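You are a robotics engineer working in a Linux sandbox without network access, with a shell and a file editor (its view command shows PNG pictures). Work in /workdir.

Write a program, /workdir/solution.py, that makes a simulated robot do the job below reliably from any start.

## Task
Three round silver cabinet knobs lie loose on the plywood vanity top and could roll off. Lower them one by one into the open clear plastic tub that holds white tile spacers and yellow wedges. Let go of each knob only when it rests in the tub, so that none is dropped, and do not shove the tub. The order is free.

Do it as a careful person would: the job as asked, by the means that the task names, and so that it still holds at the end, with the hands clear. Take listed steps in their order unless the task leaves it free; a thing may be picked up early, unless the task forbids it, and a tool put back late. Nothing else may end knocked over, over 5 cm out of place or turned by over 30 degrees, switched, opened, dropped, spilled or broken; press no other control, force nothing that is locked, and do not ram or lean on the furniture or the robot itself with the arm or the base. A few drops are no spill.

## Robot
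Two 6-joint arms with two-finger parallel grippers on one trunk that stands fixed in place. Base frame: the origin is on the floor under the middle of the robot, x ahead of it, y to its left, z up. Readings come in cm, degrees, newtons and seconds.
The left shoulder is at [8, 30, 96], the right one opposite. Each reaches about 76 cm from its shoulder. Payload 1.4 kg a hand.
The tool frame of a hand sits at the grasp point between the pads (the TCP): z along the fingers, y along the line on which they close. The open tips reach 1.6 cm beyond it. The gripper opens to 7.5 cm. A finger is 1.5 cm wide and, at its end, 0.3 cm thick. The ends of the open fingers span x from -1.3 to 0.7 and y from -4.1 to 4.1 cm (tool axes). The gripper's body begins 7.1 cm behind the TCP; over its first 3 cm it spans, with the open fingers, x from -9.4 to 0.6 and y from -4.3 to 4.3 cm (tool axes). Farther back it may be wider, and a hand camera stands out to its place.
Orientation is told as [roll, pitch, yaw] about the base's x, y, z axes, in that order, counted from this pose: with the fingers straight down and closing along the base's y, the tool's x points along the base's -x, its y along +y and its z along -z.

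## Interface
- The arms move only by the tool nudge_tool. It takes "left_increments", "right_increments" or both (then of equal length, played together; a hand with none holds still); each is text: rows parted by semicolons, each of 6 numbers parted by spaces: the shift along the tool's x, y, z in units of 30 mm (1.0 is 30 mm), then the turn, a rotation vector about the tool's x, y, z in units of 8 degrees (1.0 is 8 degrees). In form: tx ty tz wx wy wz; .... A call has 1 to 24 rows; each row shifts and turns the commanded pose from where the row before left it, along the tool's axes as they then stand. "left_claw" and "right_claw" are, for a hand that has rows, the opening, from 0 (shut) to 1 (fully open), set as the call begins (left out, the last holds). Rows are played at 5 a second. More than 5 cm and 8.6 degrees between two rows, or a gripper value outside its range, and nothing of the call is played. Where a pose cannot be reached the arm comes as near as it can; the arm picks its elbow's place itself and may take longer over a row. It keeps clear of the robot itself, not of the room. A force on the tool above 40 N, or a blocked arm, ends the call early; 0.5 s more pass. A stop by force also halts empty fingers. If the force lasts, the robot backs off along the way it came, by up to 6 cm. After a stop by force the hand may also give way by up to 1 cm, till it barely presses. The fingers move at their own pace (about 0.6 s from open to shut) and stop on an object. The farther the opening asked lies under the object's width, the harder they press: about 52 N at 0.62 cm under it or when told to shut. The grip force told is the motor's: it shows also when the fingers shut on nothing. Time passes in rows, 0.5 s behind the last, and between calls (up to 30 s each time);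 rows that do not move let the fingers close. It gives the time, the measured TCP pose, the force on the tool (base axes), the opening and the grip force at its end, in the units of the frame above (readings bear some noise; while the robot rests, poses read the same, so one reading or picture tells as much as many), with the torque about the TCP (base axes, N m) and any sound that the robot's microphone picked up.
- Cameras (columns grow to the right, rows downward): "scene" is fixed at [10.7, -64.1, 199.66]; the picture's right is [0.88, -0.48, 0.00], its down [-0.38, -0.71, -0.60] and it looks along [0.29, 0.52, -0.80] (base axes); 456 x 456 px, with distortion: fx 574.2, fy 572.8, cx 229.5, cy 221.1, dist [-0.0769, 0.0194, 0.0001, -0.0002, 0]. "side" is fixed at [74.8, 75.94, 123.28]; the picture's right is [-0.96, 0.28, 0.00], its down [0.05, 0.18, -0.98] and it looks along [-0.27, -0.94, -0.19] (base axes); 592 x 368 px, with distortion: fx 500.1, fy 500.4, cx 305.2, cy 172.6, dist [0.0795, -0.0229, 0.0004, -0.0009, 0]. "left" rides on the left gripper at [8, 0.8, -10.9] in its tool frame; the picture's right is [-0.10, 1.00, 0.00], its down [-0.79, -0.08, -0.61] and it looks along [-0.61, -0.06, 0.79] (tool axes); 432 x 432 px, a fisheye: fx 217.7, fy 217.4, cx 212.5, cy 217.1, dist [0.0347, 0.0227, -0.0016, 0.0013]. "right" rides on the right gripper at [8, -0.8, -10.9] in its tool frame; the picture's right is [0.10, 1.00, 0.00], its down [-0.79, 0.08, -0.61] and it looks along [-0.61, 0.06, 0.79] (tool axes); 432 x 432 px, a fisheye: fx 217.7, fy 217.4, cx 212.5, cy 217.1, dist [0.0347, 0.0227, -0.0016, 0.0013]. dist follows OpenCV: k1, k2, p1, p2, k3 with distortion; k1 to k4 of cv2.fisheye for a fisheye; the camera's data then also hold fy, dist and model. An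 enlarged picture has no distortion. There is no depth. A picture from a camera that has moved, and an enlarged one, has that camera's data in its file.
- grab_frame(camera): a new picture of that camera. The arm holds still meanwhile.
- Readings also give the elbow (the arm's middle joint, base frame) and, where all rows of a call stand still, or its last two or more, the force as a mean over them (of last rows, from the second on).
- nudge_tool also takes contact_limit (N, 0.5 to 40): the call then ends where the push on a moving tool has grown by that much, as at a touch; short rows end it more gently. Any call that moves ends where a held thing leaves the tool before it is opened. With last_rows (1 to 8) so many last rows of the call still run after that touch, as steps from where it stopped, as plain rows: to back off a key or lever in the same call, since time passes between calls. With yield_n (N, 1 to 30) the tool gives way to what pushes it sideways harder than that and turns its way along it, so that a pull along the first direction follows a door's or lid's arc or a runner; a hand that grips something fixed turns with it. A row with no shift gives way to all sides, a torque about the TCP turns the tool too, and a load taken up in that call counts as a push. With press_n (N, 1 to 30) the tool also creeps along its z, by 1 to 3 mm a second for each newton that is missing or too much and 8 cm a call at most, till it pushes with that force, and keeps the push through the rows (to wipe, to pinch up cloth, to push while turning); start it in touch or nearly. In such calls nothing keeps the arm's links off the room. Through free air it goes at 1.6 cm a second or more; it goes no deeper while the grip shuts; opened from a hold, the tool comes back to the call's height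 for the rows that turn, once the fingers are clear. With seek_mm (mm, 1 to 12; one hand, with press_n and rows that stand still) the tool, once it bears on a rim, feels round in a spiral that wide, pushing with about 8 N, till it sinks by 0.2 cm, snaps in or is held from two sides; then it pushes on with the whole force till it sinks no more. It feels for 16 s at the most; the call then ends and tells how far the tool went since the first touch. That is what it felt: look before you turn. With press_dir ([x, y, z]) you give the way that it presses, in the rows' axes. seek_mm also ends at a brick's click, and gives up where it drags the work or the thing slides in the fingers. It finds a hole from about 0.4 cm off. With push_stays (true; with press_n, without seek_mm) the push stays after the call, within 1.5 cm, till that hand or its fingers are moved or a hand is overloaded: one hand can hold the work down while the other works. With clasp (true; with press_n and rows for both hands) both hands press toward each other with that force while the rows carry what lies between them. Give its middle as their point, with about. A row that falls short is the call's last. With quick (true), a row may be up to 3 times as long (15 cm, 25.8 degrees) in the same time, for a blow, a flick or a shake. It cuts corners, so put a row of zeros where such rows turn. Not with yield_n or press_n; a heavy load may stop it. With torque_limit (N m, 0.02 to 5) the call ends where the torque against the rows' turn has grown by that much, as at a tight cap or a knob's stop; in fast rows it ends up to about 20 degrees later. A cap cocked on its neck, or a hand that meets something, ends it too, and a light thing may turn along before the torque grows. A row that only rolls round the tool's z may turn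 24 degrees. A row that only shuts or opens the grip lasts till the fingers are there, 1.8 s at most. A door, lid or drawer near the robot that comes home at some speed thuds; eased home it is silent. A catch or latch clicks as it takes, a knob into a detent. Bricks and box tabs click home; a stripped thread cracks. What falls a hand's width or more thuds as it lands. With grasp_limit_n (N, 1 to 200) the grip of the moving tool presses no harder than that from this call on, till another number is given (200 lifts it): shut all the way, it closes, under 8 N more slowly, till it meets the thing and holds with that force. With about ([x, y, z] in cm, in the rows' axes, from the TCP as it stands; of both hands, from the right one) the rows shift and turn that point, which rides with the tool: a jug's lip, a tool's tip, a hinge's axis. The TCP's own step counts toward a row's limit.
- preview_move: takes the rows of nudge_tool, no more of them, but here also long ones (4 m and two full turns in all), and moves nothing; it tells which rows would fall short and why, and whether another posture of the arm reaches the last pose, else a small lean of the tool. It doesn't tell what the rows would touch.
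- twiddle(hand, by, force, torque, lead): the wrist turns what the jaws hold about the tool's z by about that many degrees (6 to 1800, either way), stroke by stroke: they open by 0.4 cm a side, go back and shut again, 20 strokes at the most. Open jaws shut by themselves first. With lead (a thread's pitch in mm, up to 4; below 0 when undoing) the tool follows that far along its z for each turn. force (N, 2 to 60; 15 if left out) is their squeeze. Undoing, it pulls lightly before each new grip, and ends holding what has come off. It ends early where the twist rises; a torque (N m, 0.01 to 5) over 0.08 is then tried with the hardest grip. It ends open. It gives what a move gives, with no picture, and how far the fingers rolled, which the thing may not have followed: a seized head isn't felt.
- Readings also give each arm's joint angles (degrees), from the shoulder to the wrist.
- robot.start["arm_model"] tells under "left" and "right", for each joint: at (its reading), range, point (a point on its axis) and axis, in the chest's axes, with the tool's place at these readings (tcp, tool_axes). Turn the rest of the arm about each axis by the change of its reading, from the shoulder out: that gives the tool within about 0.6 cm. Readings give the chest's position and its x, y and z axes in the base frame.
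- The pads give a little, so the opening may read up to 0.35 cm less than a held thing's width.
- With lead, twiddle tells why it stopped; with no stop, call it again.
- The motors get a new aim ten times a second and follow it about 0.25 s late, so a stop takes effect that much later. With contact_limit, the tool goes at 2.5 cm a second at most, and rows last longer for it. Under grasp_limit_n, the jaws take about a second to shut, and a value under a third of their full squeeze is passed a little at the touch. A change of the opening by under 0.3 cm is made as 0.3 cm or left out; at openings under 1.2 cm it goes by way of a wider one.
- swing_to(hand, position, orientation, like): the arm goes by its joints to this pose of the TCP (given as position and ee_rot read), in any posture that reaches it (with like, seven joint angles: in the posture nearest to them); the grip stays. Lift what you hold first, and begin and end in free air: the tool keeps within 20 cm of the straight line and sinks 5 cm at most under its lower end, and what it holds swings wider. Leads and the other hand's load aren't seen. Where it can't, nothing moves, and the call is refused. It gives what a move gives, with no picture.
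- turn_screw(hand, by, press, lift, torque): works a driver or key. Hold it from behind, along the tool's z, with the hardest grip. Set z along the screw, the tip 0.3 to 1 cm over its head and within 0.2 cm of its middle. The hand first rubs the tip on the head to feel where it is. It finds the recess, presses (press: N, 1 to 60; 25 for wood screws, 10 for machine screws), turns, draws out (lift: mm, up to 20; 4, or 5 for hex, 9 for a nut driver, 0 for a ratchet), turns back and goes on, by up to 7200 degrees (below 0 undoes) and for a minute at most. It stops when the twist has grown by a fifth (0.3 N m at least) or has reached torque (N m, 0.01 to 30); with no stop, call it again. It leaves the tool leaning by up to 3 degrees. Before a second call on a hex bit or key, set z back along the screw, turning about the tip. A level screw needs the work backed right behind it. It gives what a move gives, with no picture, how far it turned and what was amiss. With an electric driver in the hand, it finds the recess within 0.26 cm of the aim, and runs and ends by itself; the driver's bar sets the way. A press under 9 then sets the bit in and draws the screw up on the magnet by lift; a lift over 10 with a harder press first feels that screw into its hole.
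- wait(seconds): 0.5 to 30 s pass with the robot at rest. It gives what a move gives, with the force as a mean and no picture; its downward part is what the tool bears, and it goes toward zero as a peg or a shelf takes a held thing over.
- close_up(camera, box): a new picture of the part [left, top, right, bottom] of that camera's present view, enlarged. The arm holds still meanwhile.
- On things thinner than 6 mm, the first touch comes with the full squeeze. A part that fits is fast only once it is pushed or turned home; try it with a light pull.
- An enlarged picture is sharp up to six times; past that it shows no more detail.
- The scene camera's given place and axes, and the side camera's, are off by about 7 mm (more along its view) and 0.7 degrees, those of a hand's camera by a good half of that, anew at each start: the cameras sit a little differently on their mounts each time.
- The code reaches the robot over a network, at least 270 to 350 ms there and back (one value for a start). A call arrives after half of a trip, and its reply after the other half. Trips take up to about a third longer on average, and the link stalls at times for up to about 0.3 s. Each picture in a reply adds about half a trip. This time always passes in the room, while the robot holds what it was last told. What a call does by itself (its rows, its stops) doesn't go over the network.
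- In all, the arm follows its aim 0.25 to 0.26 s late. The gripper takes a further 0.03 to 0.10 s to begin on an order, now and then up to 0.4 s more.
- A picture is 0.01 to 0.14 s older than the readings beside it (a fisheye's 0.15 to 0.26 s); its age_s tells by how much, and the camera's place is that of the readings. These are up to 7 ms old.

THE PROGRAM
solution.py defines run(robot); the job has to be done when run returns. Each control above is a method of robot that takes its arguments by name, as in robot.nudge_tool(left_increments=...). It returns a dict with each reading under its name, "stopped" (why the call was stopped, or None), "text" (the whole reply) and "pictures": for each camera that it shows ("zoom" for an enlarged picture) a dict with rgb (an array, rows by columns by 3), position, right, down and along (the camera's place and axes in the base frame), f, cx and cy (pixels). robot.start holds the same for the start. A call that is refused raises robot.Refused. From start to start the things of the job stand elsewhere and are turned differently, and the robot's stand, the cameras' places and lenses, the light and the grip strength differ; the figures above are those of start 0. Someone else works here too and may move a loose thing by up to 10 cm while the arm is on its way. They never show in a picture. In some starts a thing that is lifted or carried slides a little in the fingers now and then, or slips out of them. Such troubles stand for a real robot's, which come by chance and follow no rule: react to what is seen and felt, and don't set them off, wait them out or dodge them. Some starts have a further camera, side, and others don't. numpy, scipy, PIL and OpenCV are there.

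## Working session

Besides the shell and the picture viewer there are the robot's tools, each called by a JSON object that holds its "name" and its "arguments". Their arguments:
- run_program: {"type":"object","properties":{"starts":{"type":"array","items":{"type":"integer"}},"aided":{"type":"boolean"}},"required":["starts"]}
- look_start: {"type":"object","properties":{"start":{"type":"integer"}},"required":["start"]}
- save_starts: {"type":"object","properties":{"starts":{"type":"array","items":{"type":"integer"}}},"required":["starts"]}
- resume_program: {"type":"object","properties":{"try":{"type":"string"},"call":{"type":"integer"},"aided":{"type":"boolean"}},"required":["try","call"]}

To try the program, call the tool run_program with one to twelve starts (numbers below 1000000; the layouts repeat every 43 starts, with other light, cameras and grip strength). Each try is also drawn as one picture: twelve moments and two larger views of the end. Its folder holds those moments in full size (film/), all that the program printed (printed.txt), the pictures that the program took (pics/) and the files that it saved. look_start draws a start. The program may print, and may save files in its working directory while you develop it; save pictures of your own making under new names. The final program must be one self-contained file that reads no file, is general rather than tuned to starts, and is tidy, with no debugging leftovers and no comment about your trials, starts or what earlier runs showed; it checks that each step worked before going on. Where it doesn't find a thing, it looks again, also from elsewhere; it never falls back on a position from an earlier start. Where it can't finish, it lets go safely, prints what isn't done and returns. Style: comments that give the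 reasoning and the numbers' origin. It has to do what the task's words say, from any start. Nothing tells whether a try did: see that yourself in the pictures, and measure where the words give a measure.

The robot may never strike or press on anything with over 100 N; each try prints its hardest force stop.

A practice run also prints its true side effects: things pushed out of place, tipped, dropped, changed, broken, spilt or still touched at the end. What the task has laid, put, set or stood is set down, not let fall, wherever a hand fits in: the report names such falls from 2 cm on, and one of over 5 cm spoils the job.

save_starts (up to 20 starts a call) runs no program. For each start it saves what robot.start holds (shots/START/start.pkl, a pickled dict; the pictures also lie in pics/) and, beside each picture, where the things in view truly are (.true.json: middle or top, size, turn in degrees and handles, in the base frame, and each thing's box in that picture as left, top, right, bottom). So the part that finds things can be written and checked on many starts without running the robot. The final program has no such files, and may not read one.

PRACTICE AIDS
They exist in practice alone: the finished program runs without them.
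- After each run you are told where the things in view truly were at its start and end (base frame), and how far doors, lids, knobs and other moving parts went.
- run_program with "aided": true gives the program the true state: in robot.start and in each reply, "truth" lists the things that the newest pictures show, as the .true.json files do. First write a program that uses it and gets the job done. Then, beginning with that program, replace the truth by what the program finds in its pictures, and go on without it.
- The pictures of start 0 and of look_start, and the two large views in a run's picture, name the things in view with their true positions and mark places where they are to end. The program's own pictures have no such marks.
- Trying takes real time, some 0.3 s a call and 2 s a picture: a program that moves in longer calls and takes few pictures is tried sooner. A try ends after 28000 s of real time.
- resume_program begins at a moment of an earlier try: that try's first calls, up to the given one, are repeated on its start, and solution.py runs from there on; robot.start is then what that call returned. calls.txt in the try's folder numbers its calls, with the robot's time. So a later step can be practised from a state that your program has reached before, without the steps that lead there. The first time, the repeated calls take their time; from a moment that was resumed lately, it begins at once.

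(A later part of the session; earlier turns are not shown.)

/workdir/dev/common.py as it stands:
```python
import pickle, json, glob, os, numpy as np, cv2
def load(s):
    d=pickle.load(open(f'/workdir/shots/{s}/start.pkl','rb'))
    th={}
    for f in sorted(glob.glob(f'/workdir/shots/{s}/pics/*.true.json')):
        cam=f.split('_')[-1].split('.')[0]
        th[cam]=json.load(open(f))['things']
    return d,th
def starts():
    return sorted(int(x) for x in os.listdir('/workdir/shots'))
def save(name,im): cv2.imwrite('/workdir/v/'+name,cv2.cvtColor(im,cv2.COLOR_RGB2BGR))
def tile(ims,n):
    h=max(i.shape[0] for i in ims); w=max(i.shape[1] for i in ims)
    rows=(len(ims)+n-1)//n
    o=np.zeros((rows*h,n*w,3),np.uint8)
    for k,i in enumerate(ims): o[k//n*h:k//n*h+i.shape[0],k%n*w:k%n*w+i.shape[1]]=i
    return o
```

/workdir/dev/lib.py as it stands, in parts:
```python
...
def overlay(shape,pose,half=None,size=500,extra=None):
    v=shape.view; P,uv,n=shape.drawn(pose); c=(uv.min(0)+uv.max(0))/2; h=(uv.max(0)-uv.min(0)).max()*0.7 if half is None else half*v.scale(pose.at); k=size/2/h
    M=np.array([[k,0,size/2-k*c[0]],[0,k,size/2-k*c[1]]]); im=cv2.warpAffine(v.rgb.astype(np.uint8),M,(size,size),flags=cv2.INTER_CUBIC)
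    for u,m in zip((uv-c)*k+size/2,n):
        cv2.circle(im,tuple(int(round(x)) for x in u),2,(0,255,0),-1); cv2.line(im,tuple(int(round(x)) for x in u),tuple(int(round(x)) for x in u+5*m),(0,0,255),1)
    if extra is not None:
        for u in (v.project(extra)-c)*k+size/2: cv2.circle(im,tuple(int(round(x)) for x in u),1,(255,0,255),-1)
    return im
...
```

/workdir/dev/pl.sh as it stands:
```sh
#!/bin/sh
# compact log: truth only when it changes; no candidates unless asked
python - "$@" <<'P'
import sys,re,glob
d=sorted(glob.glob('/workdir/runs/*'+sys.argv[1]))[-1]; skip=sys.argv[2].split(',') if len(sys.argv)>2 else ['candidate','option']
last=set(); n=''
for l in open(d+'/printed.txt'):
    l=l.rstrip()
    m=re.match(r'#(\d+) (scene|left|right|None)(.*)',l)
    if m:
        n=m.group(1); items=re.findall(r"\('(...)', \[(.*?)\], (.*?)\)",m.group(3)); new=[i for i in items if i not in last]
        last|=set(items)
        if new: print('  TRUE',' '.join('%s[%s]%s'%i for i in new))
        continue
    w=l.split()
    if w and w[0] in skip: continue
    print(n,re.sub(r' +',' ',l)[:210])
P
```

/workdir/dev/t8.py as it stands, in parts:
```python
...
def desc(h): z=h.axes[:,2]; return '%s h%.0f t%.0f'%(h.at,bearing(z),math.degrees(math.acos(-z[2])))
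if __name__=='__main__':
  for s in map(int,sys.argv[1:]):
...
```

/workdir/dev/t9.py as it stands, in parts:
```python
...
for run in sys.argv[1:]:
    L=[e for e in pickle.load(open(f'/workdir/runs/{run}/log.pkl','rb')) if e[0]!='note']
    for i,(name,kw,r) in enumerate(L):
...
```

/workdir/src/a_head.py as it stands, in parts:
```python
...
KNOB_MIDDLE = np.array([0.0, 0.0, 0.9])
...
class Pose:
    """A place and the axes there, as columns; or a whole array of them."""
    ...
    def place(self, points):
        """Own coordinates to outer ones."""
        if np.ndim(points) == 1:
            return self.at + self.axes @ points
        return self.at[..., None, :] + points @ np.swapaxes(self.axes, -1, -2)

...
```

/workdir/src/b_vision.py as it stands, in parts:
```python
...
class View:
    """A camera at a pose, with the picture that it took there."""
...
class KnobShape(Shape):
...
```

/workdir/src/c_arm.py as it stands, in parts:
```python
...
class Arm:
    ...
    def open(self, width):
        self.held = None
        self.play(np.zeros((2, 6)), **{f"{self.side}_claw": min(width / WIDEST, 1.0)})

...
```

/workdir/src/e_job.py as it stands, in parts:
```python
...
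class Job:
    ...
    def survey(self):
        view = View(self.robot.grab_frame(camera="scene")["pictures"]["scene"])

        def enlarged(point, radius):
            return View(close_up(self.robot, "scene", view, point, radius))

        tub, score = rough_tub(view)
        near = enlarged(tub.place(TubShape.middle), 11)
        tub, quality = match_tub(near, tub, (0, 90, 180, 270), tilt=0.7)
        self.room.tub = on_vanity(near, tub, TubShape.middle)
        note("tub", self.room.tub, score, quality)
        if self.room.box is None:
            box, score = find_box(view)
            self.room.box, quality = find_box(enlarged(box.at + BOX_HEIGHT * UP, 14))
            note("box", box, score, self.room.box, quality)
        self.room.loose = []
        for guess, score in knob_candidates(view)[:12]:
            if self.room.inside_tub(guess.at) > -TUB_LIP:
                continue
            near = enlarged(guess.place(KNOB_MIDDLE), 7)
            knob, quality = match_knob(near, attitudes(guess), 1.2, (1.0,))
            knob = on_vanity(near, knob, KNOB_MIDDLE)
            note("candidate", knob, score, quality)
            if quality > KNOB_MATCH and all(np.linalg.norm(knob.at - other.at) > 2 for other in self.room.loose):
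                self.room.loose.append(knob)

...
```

```bash
cd /workdir/dev; cat > sp.py <<'E'
from lib import *
import sys
def calls(run):
    d=sorted(glob.glob('/workdir/runs/*'+run))[-1]
    return [e for e in pickle.load(open(d+'/log.pkl','rb')) if e[0]!='note']
if __name__=='__main__':
    ims=[]; run=None
    for a in sys.argv[2:]:
        if 'start' in a: L=calls(a); run=a; continue
        for p in L[int(a)][2]['pictures'].values():
            im=cv2.resize(np.ascontiguousarray(p['rgb']),(480,480)); cv2.putText(im,run+' #'+a,(5,20),0,0.6,(0,255,0),2); ims.append(im)
    save('a.png',tile(ims,int(sys.argv[1])))
E
python sp.py 4 006_start1 72 81 85 89 122 131 135 141 006_start2 124 006_start3 130 205 196; ../dev/pl.sh 006_start2 candidate,option,learnt,sight,via | cut -c1-150;  ../dev/pl.sh 007_start2 candidate,option,via | sed -n 4,30p | cut -c1-150
```

```text
  TRUE cab[58.4, 26.0, 90.8]0 cle[61.2, 5.4, 93.5]14.0 cab[47.2, -10.0, 90.8]0 cab[49.2, 7.1, 90.8]0
1  mount left True [ 0.77 0.06 -0.2 ]
4  mount right True [ 0.72 0.08 -0.31]
8  tub <[60. 5.99 89.6 ] yaw15 ax[0. 0.]> 0.55 0.39
9  box <[ 48. -18.75 89.6 ] yaw95 ax[0. 0.]> 0.81 <[ 48. -19. 89.6] yaw95 ax[0. 0.]> 0.88
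21  pick left <[46.49 -9.24 90.5 ] h-82 t45.0> 2.07
24  pick left <[46.49 -9.24 90.5 ] h-82 t45.0> 2.07
26  pick left <[46.46 -9.04 90.5 ] h-81 t45.0> 2.11
33  error [0.07 0.02 0.04]
33  shut 2.57
  TRUE cab[47.1, -9.9, 93.5]0
36  held [ 0.54 -0.02 0.78] <[46.55 -8.86 92.19] yaw-0 ax[0.2 0. ]> 0.57 2.57
36  drop <[63.5 3.87 93.9 ] h-4 t50.0> <[ 63.5 3.87 101.45] h-4 t56.0> 1.36
  TRUE cab[63.7, 2.2, 102.0]13
39  held [ 0.54 -0.01 0.77] <[ 63.63 3.61 100.75] yaw77 ax[-11.8 1. ]> 0.64 2.54
40  tub sight <[60.62 6.38 89.31] yaw15 ax[1.9 1.9]> 0.43 <[60. 5.99 89.6 ] yaw15 ax[0. 0.]> <[ 63.3 3.67 101.64] h-5 t56.2>
40  drop <[63.53 3.89 93.9 ] h-4 t50.0> <[ 63.53 3.89 101.45] h-4 t56.0> 1.36
  TRUE cab[64.7, 3.3, 101.7]11
42  held [ 0.53 -0.02 0.78] <[ 63.7 3.94 100.76] yaw78 ax[-12. 0.5]> 0.62 2.54
43  tub sight <[59.96 5.93 89.68] yaw14 ax[0.7 0.9]> 0.42 <[60. 5.99 89.6 ] yaw15 ax[0. 0.]> <[ 63.36 3.98 101.64] h-4 t56.2>
43  drop <[63.48 3.84 93.9 ] h-4 t50.0> <[ 63.48 3.84 101.45] h-4 t59.0> 1.36
  TRUE cab[64.7, 3.3, 97.1]8
45  tub sight <[60. 5.98 89.67] yaw14 ax[ 0.2 -0.2]> 0.46 <[60. 5.99 89.6 ] yaw14 ax[0. 0.]> <[63.3 3.9 97. ] h-3 t53.9>
  TRUE cab[64.8, 3.2, 96.8]7
47  tub sight <[60.01 5.95 89.49] yaw14 ax[ 0.3 -0.1]> 0.45 <[60.03 5.97 89.6 ] yaw14 ax[0. 0.]> <[63.39 3.81 96.54] h-4 t53.0>
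47  lower [-0.11 0.09 0.56] [ 0.2 -0.05 0.56]
47  lower [0.1 0. 0.06] [0.02 0.01 0.65]
47  lower [ 0.16 -0.05 0.04] [-0.07 0.06 0.28]
47  lower [ 0.17 -0.04 -0. ] [-0.13 0.07 -0.08]
47  lower [ 0.2 -0.06 -0.05] [-0.2 0.1 -0.43]
  TRUE cab[65.1, 3.2, 93.9]7
54  held [ 0.58 -0.01 0.77] <[63.98 3.75 92.9 ] yaw78 ax[-7.9 0.6]> 0.62 2.54
55  tub sight <[59.83 5.8 89.73] yaw14 ax[0.4 0.6]> 0.37 <[60.03 5.94 89.6 ] yaw14 ax[0. 0.]> <[63.74 3.78 93.83] h-4 t50.9>
55  gap -0.24 <[ 3.5 -3.01 3.17] yaw64 ax[-7.9 2.1]>
  TRUE cab[65.0, 2.5, 92.6]27
59  tub sight <[59.87 5.56 89.97] yaw14 ax[0.1 2.4]> 0.21 <[59.85 5.83 89.6 ] yaw14 ax[0. 0.]> <[63.68 4.01 99.03] h-3 t55.7>
65  tub <[60.3 5.26 89.6 ] yaw12 ax[0. 0.]> 0.45 0.20
76  pick right <[48.37 7.54 90.5 ] h19 t45.0> 2.19
80  pick right <[48.37 7.54 90.5 ] h19 t45.0> 2.19
82  pick right <[48.09 7.6 90.5 ] h12 t40.0> 2.20
88  error [-0.01 -0.02 0.15]
88  shut 2.57
  TRUE cab[49.2, 7.2, 93.8]0
91  held [0.51 0. 0.7 ] <[48.3 7.67 92.57] yaw-0 ax[0.1 0. ]> 0.57 2.57
91  drop <[62.55 8.8 94.07] h23 t60.0> <[ 62.55 8.8 101.64] h23 t66.0> 0.88
  TRUE cab[63.0, 8.5, 101.4]24
94  held [ 0.45 -0. 0.77] <[ 62.67 8.79 100.68] yaw10 ax[-22.8 -8.9]> 0.57 2.57
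95  tub sight <[60.79 6.21 89.55] yaw15 ax[0.8 0.2]> 0.14 <[60.3 5.26 89.6 ] yaw12 ax[0. 0.]> <[ 62.21 8.6 101.43] h22 t65.1>
95  drop <[62.49 8.76 94.07] h33 t60.0> <[ 62.49 8.76 101.64] h33 t63.0> 0.85
  TRUE cab[63.2, 8.6, 101.8]22
97  held [0.47 0. 0.75] <[ 62.73 8.97 100.98] yaw20 ax[-19. -11.8]> 0.61 2.57
98  tub sight <[59.96 4.82 90.39] yaw16 ax[0.8 1.5]> 0.14 <[60.3 5.26 89.6 ] yaw12 ax[0. 0.]> <[ 62.36 8.7 101.78] h33 t63.0>
98  drop <[62.5 8.78 94.07] h23 t60.0> <[ 62.5 8.78 101.64] h23 t66.0> 0.86
  TRUE cab[63.5, 8.3, 99.9]23
100  held [0.48 0. 0.74] <[62.91 8.79 99.24] yaw11 ax[-21.5 -8.6]> 0.59 2.57
101  tub sight <[59.65 5.26 90.39] yaw11 ax[1.8 1.3]> 0.21 <[60.3 5.26 89.6 ] yaw12 ax[0. 0.]> <[ 62.49 8.6 100.04] h23 t64.0>
101  drop <[62.5 8.78 94.07] h23 t60.0> <[ 62.5 8.78 101.65] h23 t66.0> 0.86
103  held [0.47 0.01 0.75] <[62.92 8.79 99.29] yaw11 ax[-21.5 -8.7]> 0.60 2.57
104  tub sight <[59.65 5.28 90.41] yaw12 ax[1.8 1.7]> 0.20 <[60.3 5.26 89.6 ] yaw12 ax[0. 0.]> <[ 62.48 8.6 100.05] h23 t64.0>
  TRUE cab[63.4, 8.3, 98.5]23
106  tub sight <[59.64 5.25 90.18] yaw11 ax[1.8 0.5]> 0.21 <[60.3 5.26 89.6 ] yaw12 ax[0. 0.]> <[62.45 8.6 98.5 ] h23 t63.3>
  TRUE cab[63.4, 8.3, 96.5]21
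108  tub sight <[59.71 5.19 90.01] yaw11 ax[ 1.8 -0.1]> 0.22 <[60.3 5.26 89.6 ] yaw12 ax[0. 0.]> <[62.49 8.58 96.42] h23 t61.6>
108  lower [ 0.04 -0.03 1.45] [-0.02 0.25 -0.45]
108  lower [-0.15 -0.08 0.28] [0.16 0.31 0.31]
108  lower [-0.02 -0.04 0.12] [0.07 0.3 0.07]
108  lower [0.15 0.09 0.02] [-0.09 0.18 -0.22]
108  lower [0.46 0.3 0.02] [-0.44 -0.06 -0.63]
  TRUE cle[61.2, 5.4, 93.5]13.0 cab[63.9, 8.8, 94.1]21
115  held [0.5 0.01 0.72] <[63.32 9.26 93.3 ] yaw10 ax[-19. -8.]> 0.51 2.57
116  tub sight <[60.55 5.02 89.81] yaw10 ax[0.8 0.1]> 0.18 <[60.3 5.26 89.6 ] yaw12 ax[0. 0.]> <[62.96 9.1 94.09] h23 t61.2>
116  gap -0.07 <[3.8 3.27 3.7 ] yaw-2 ax[-20.3 -3.7]>
  TRUE cab[63.8, 9.3, 92.3]26
120  tub sight <[59.3 5.75 90.46] yaw17 ax[2. 0.1]> 0.12 <[60.3 5.26 89.6 ] yaw12 ax[0. 0.]> <[ 62.71 8.9 100.75] h23 t63.8>
124  tub <[62.58 2.43 89.6 ] yaw6 ax[0. 0.]> 0.42 0.15
134 stowed 2 loose 0
8  tub <[60.01 5.99 89.6 ] yaw14 ax[0. 0.]> 0.55 0.39
9  box <[ 48. -18.75 89.6 ] yaw95 ax[0. 0.]> 0.81 <[ 48. -19. 89.6] yaw95 ax[0. 0.]> 0.88
24  sight left <[58.78 25.66 89.67] yaw0 ax[-1. 1.3]> 0.57 <[57.33 26.3 96.16] h-4 t25.7>
24  learnt <[57.26 26.15 89.6 ] yaw0 ax[0. 0.]> [-1.42 0.37 -0.04] [-0.93 0.85 0.44]
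26  sight left <[57.19 26.19 89.9 ] yaw0 ax[-1.1 0.7]> 0.50 <[57.21 26.38 91.49] h-4 t38.6>
26  learnt <[57.17 26.2 89.6 ] yaw0 ax[0. 0.]> [-1.42 0.37 -0.34] [-1.31 1.76 0.74]
28  sight left <[57.95 26.17 89.33] yaw0 ax[-0.3 -0.3]> 0.48 <[57.12 26.32 89.75] h-4 t39.6>
28  learnt <[57.95 26.17 89.6 ] yaw0 ax[0. 0.]> [-1.42 0.37 -0.06] [-1.12 2. 0.58]
34  sight left <[57.14 26.2 89.81] yaw0 ax[0.2 0.3]> 0.51 <[58.26 26.15 89.96] h-4 t40.3>
34  learnt <[57.14 26.2 89.6 ] yaw0 ax[0. 0.]> [-1.42 0.37 -0.28] [-1.31 1.9 0.75]
37  sight left <[57.08 26.21 89.7 ] yaw0 ax[ 0.1 -0.1]> 0.56 <[58.17 26.17 89.84] h-4 t43.3>
37  learnt <[57.08 26.21 89.6 ] yaw0 ax[0. 0.]> [-1.42 0.37 -0.37] [-1.27 1.83 0.71]
37 #39 TEXT clock: 44.6 | left_position: [58.67, 25.92, 93.81] | left_ee_rot: [-1.7, -44.0, -3.2] | left_force: [-0.4, 0.3, 0.1] | left_moment: [-0.01
37 RESULT h 0.15 f 0.0 F 14 tilt 40 | real h 0.15 f -1.09 | SLIP lift w 2.67 the knob slipped out of the fingers
  TRUE cab[57.4, 26.1, 90.9]0
42  sight left <[56.06 26.38 89.41] yaw0 ax[ 0. -0.1]> 0.60 <[57.15 26.27 93.5 ] h-4 t25.7>
42  learnt <[56.07 26.37 89.6 ] yaw0 ax[0. 0.]> [-1.42 0.37 -0.18] [-1.19 1.8 0.67]
49  sight left <[56.09 26.39 89.61] yaw0 ax[-0.2 0.2]> 0.53 <[56.05 26.37 90.48] h-4 t24.5>
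49  learnt <[56.09 26.39 89.6 ] yaw0 ax[0. 0.]> [-1.42 0.37 -0.19] [-1.31 1.99 0.72]
49 #51 TEXT clock: 61.0 | left_position: [57.42, 26.04, 96.48] | left_ee_rot: [-1.5, -27.1, -3.5] | left_force: [1.0, -0.9, 1.4] | left_moment: [0.0, 
49 RESULT h 0.90 f 0.0 F 14 tilt 25 | real h 0.87 f 0.04 | SLIP lift w 2.31 the knob slipped out of the fingers
  TRUE cab[57.4, 26.3, 90.9]0
54  sight left <[56.17 26.67 89.75] yaw0 ax[-0.1 0. ]> 0.50 <[56.14 26.43 92.04] h-4 t39.0>
54  learnt <[56.17 26.68 89.6 ] yaw0 ax[0. 0.]> [-1.42 0.37 -0.34] [-1.31 2.04 0.72]
58  sight left <[56.23 26.67 89.54] yaw0 ax[-0.1 0.4]> 0.53 <[56.15 26.69 90.1 ] h-4 t40.0>
58  learnt <[56.23 26.67 89.6 ] yaw0 ax[0. 0.]> [-1.42 0.37 -0.28] [-1.52 2.14 0.91]
58 #60 TEXT clock: 74.5 | left_position: [57.25, 26.34, 94.45] | left_ee_rot: [-2.0, -42.2, -3.2] | left_force: [-0.6, -0.3, 0.3] | left_moment: [-0.0
```

View /workdir/v/a.png

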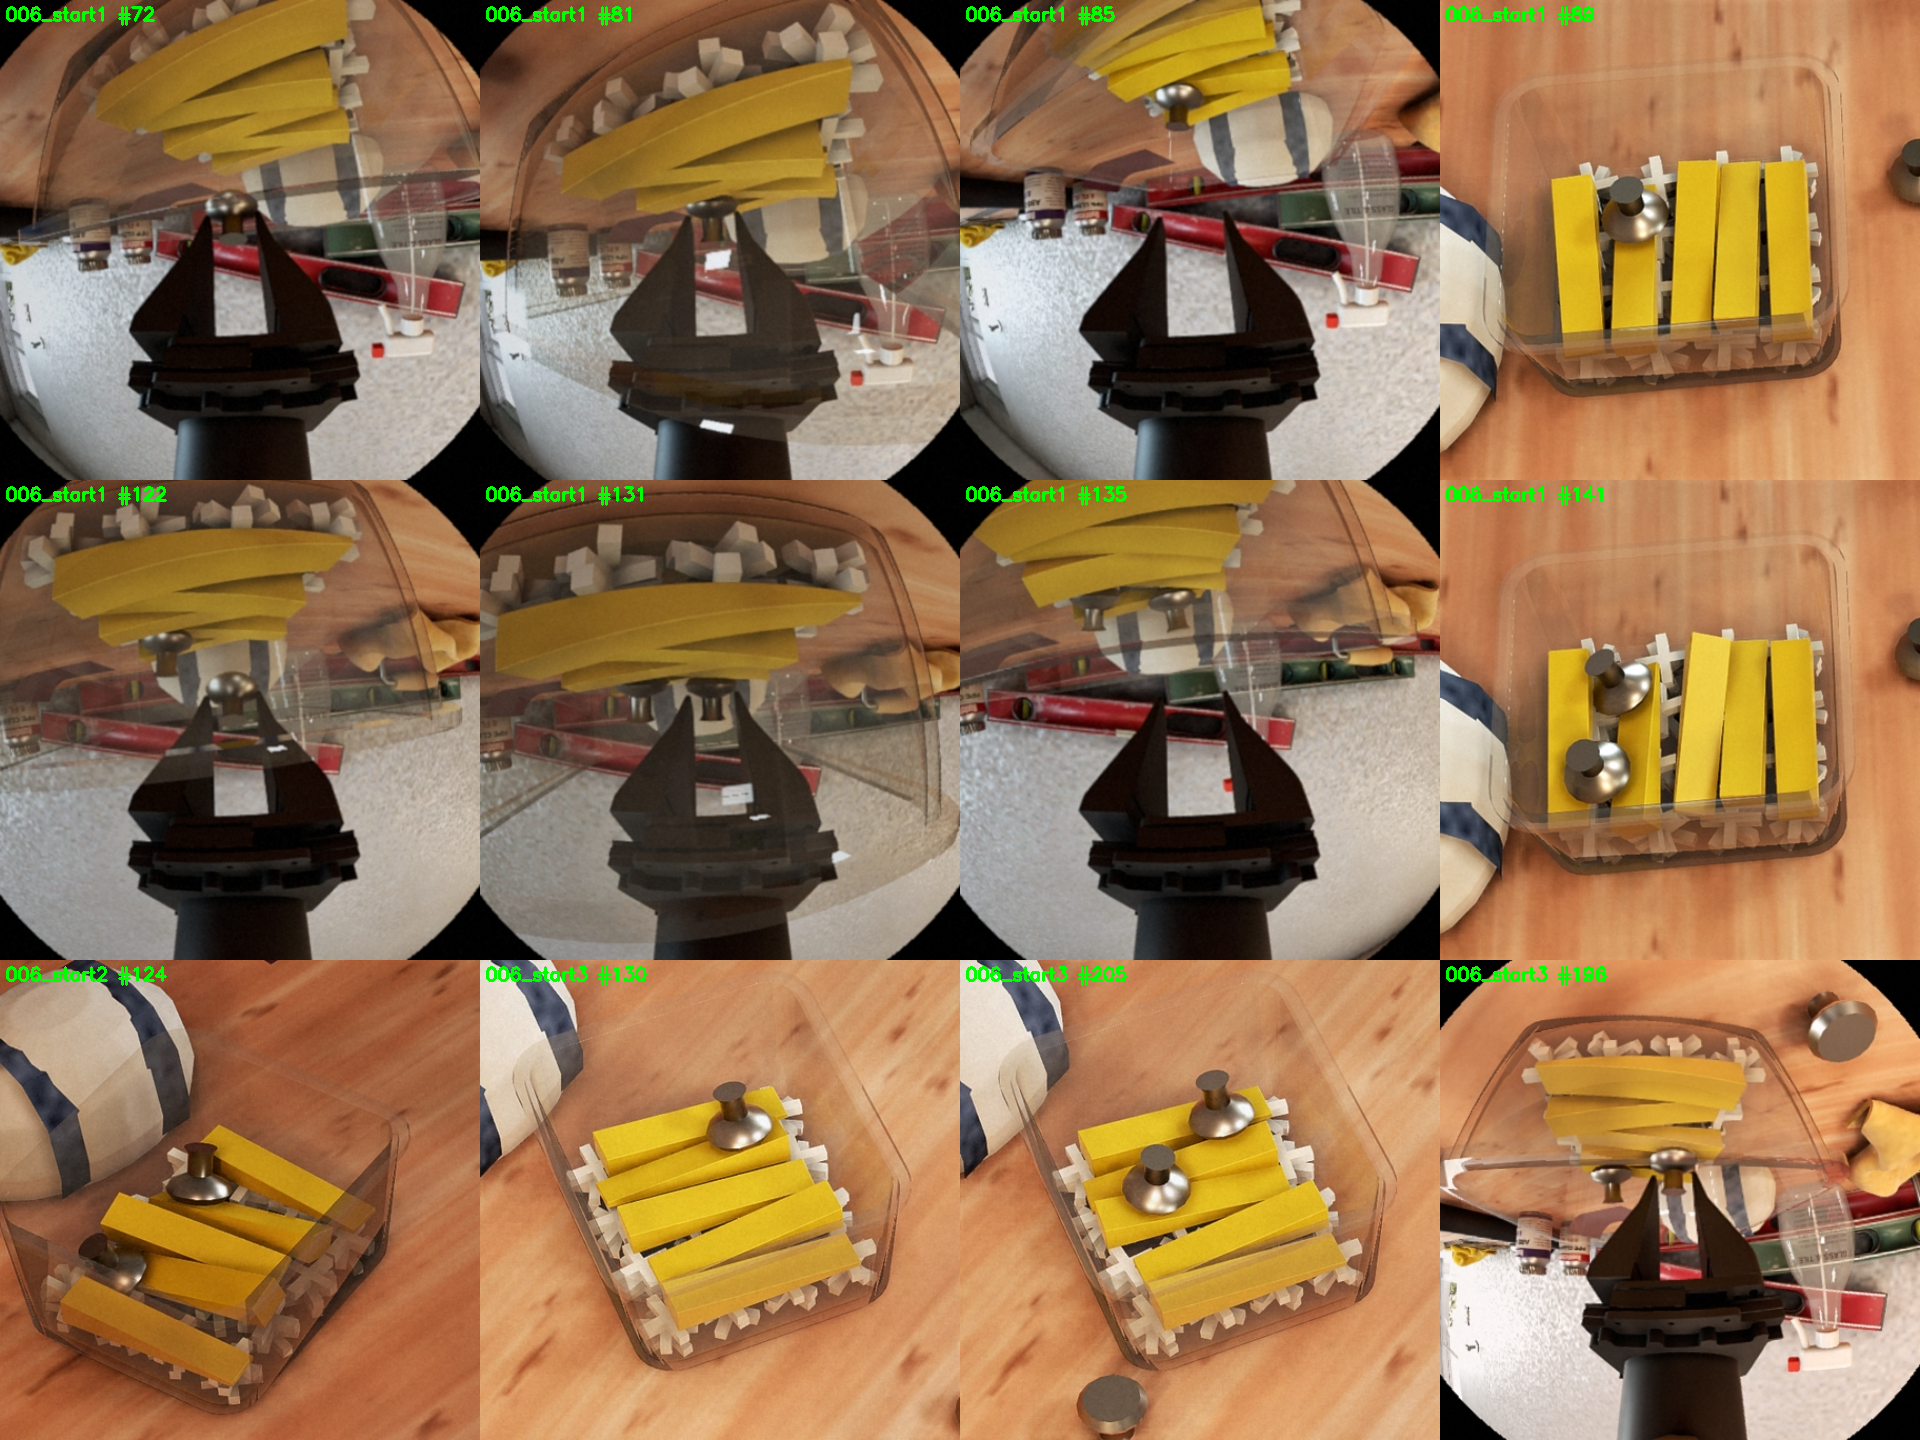

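```bash
cd /workdir/dev; cat > cand.py <<'E'
from lib import *
import sys
def candidates(pattern):
    out=[]
    for d in sorted(glob.glob('/workdir/runs/'+pattern)):
        L=pickle.load(open(d+'/log.pkl','rb')); seen=[]; off=None; tub=None
        for i,e in enumerate(L):
            if e[0]!='note':
                last=e
                if e[0]=='grab_frame' and e[1]['camera']=='scene': scene=e[2]
                continue
            if e[1]=='tub' and off is None:
                T=[t for t in scene['truth'] if 'tub' in t['name']][0]; off=e[2][0][0][:2]-T['centre'][:2]
            if e[1]=='candidate':
                k=Pose(*e[2][0]); m=k.place(KNOB_MIDDLE)
                if any(np.linalg.norm(m-s)<0.3 for s in seen): continue
                seen.append(m)
                K=[t for t in scene['truth'] if 'knob' in t['name'] and np.linalg.norm(np.array(t['centre'][:2])+off-m[:2])<1.8]
                out.append(dict(run=os.path.basename(d),pic=last[2]['pictures']['zoom'],knob=k,blob=e[2][1],q=e[2][2],true=K[0] if K else None))
    return out
if __name__=='__main__':
    C=candidates(sys.argv[1]); ims=[]
    C=[c for c in C if c['true']]+sorted([c for c in C if not c['true']],key=lambda c:-c['q'])[:18]
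    for c in C[:54]:
        im=overlay(KnobShape(View(c['pic'])),c['knob'],3.2,210); cv2.putText(im,'%s %s %.2f %.2f'%(c['run'][9:],'T' if c['true'] else 'F',c['blob'],c['q']),(3,15),0,0.55,(255,255,255),2); ims.append(im)
    save('a.png',tile(ims,9))
E
python cand.py '00[67]*'
```

```text
(no output)
```

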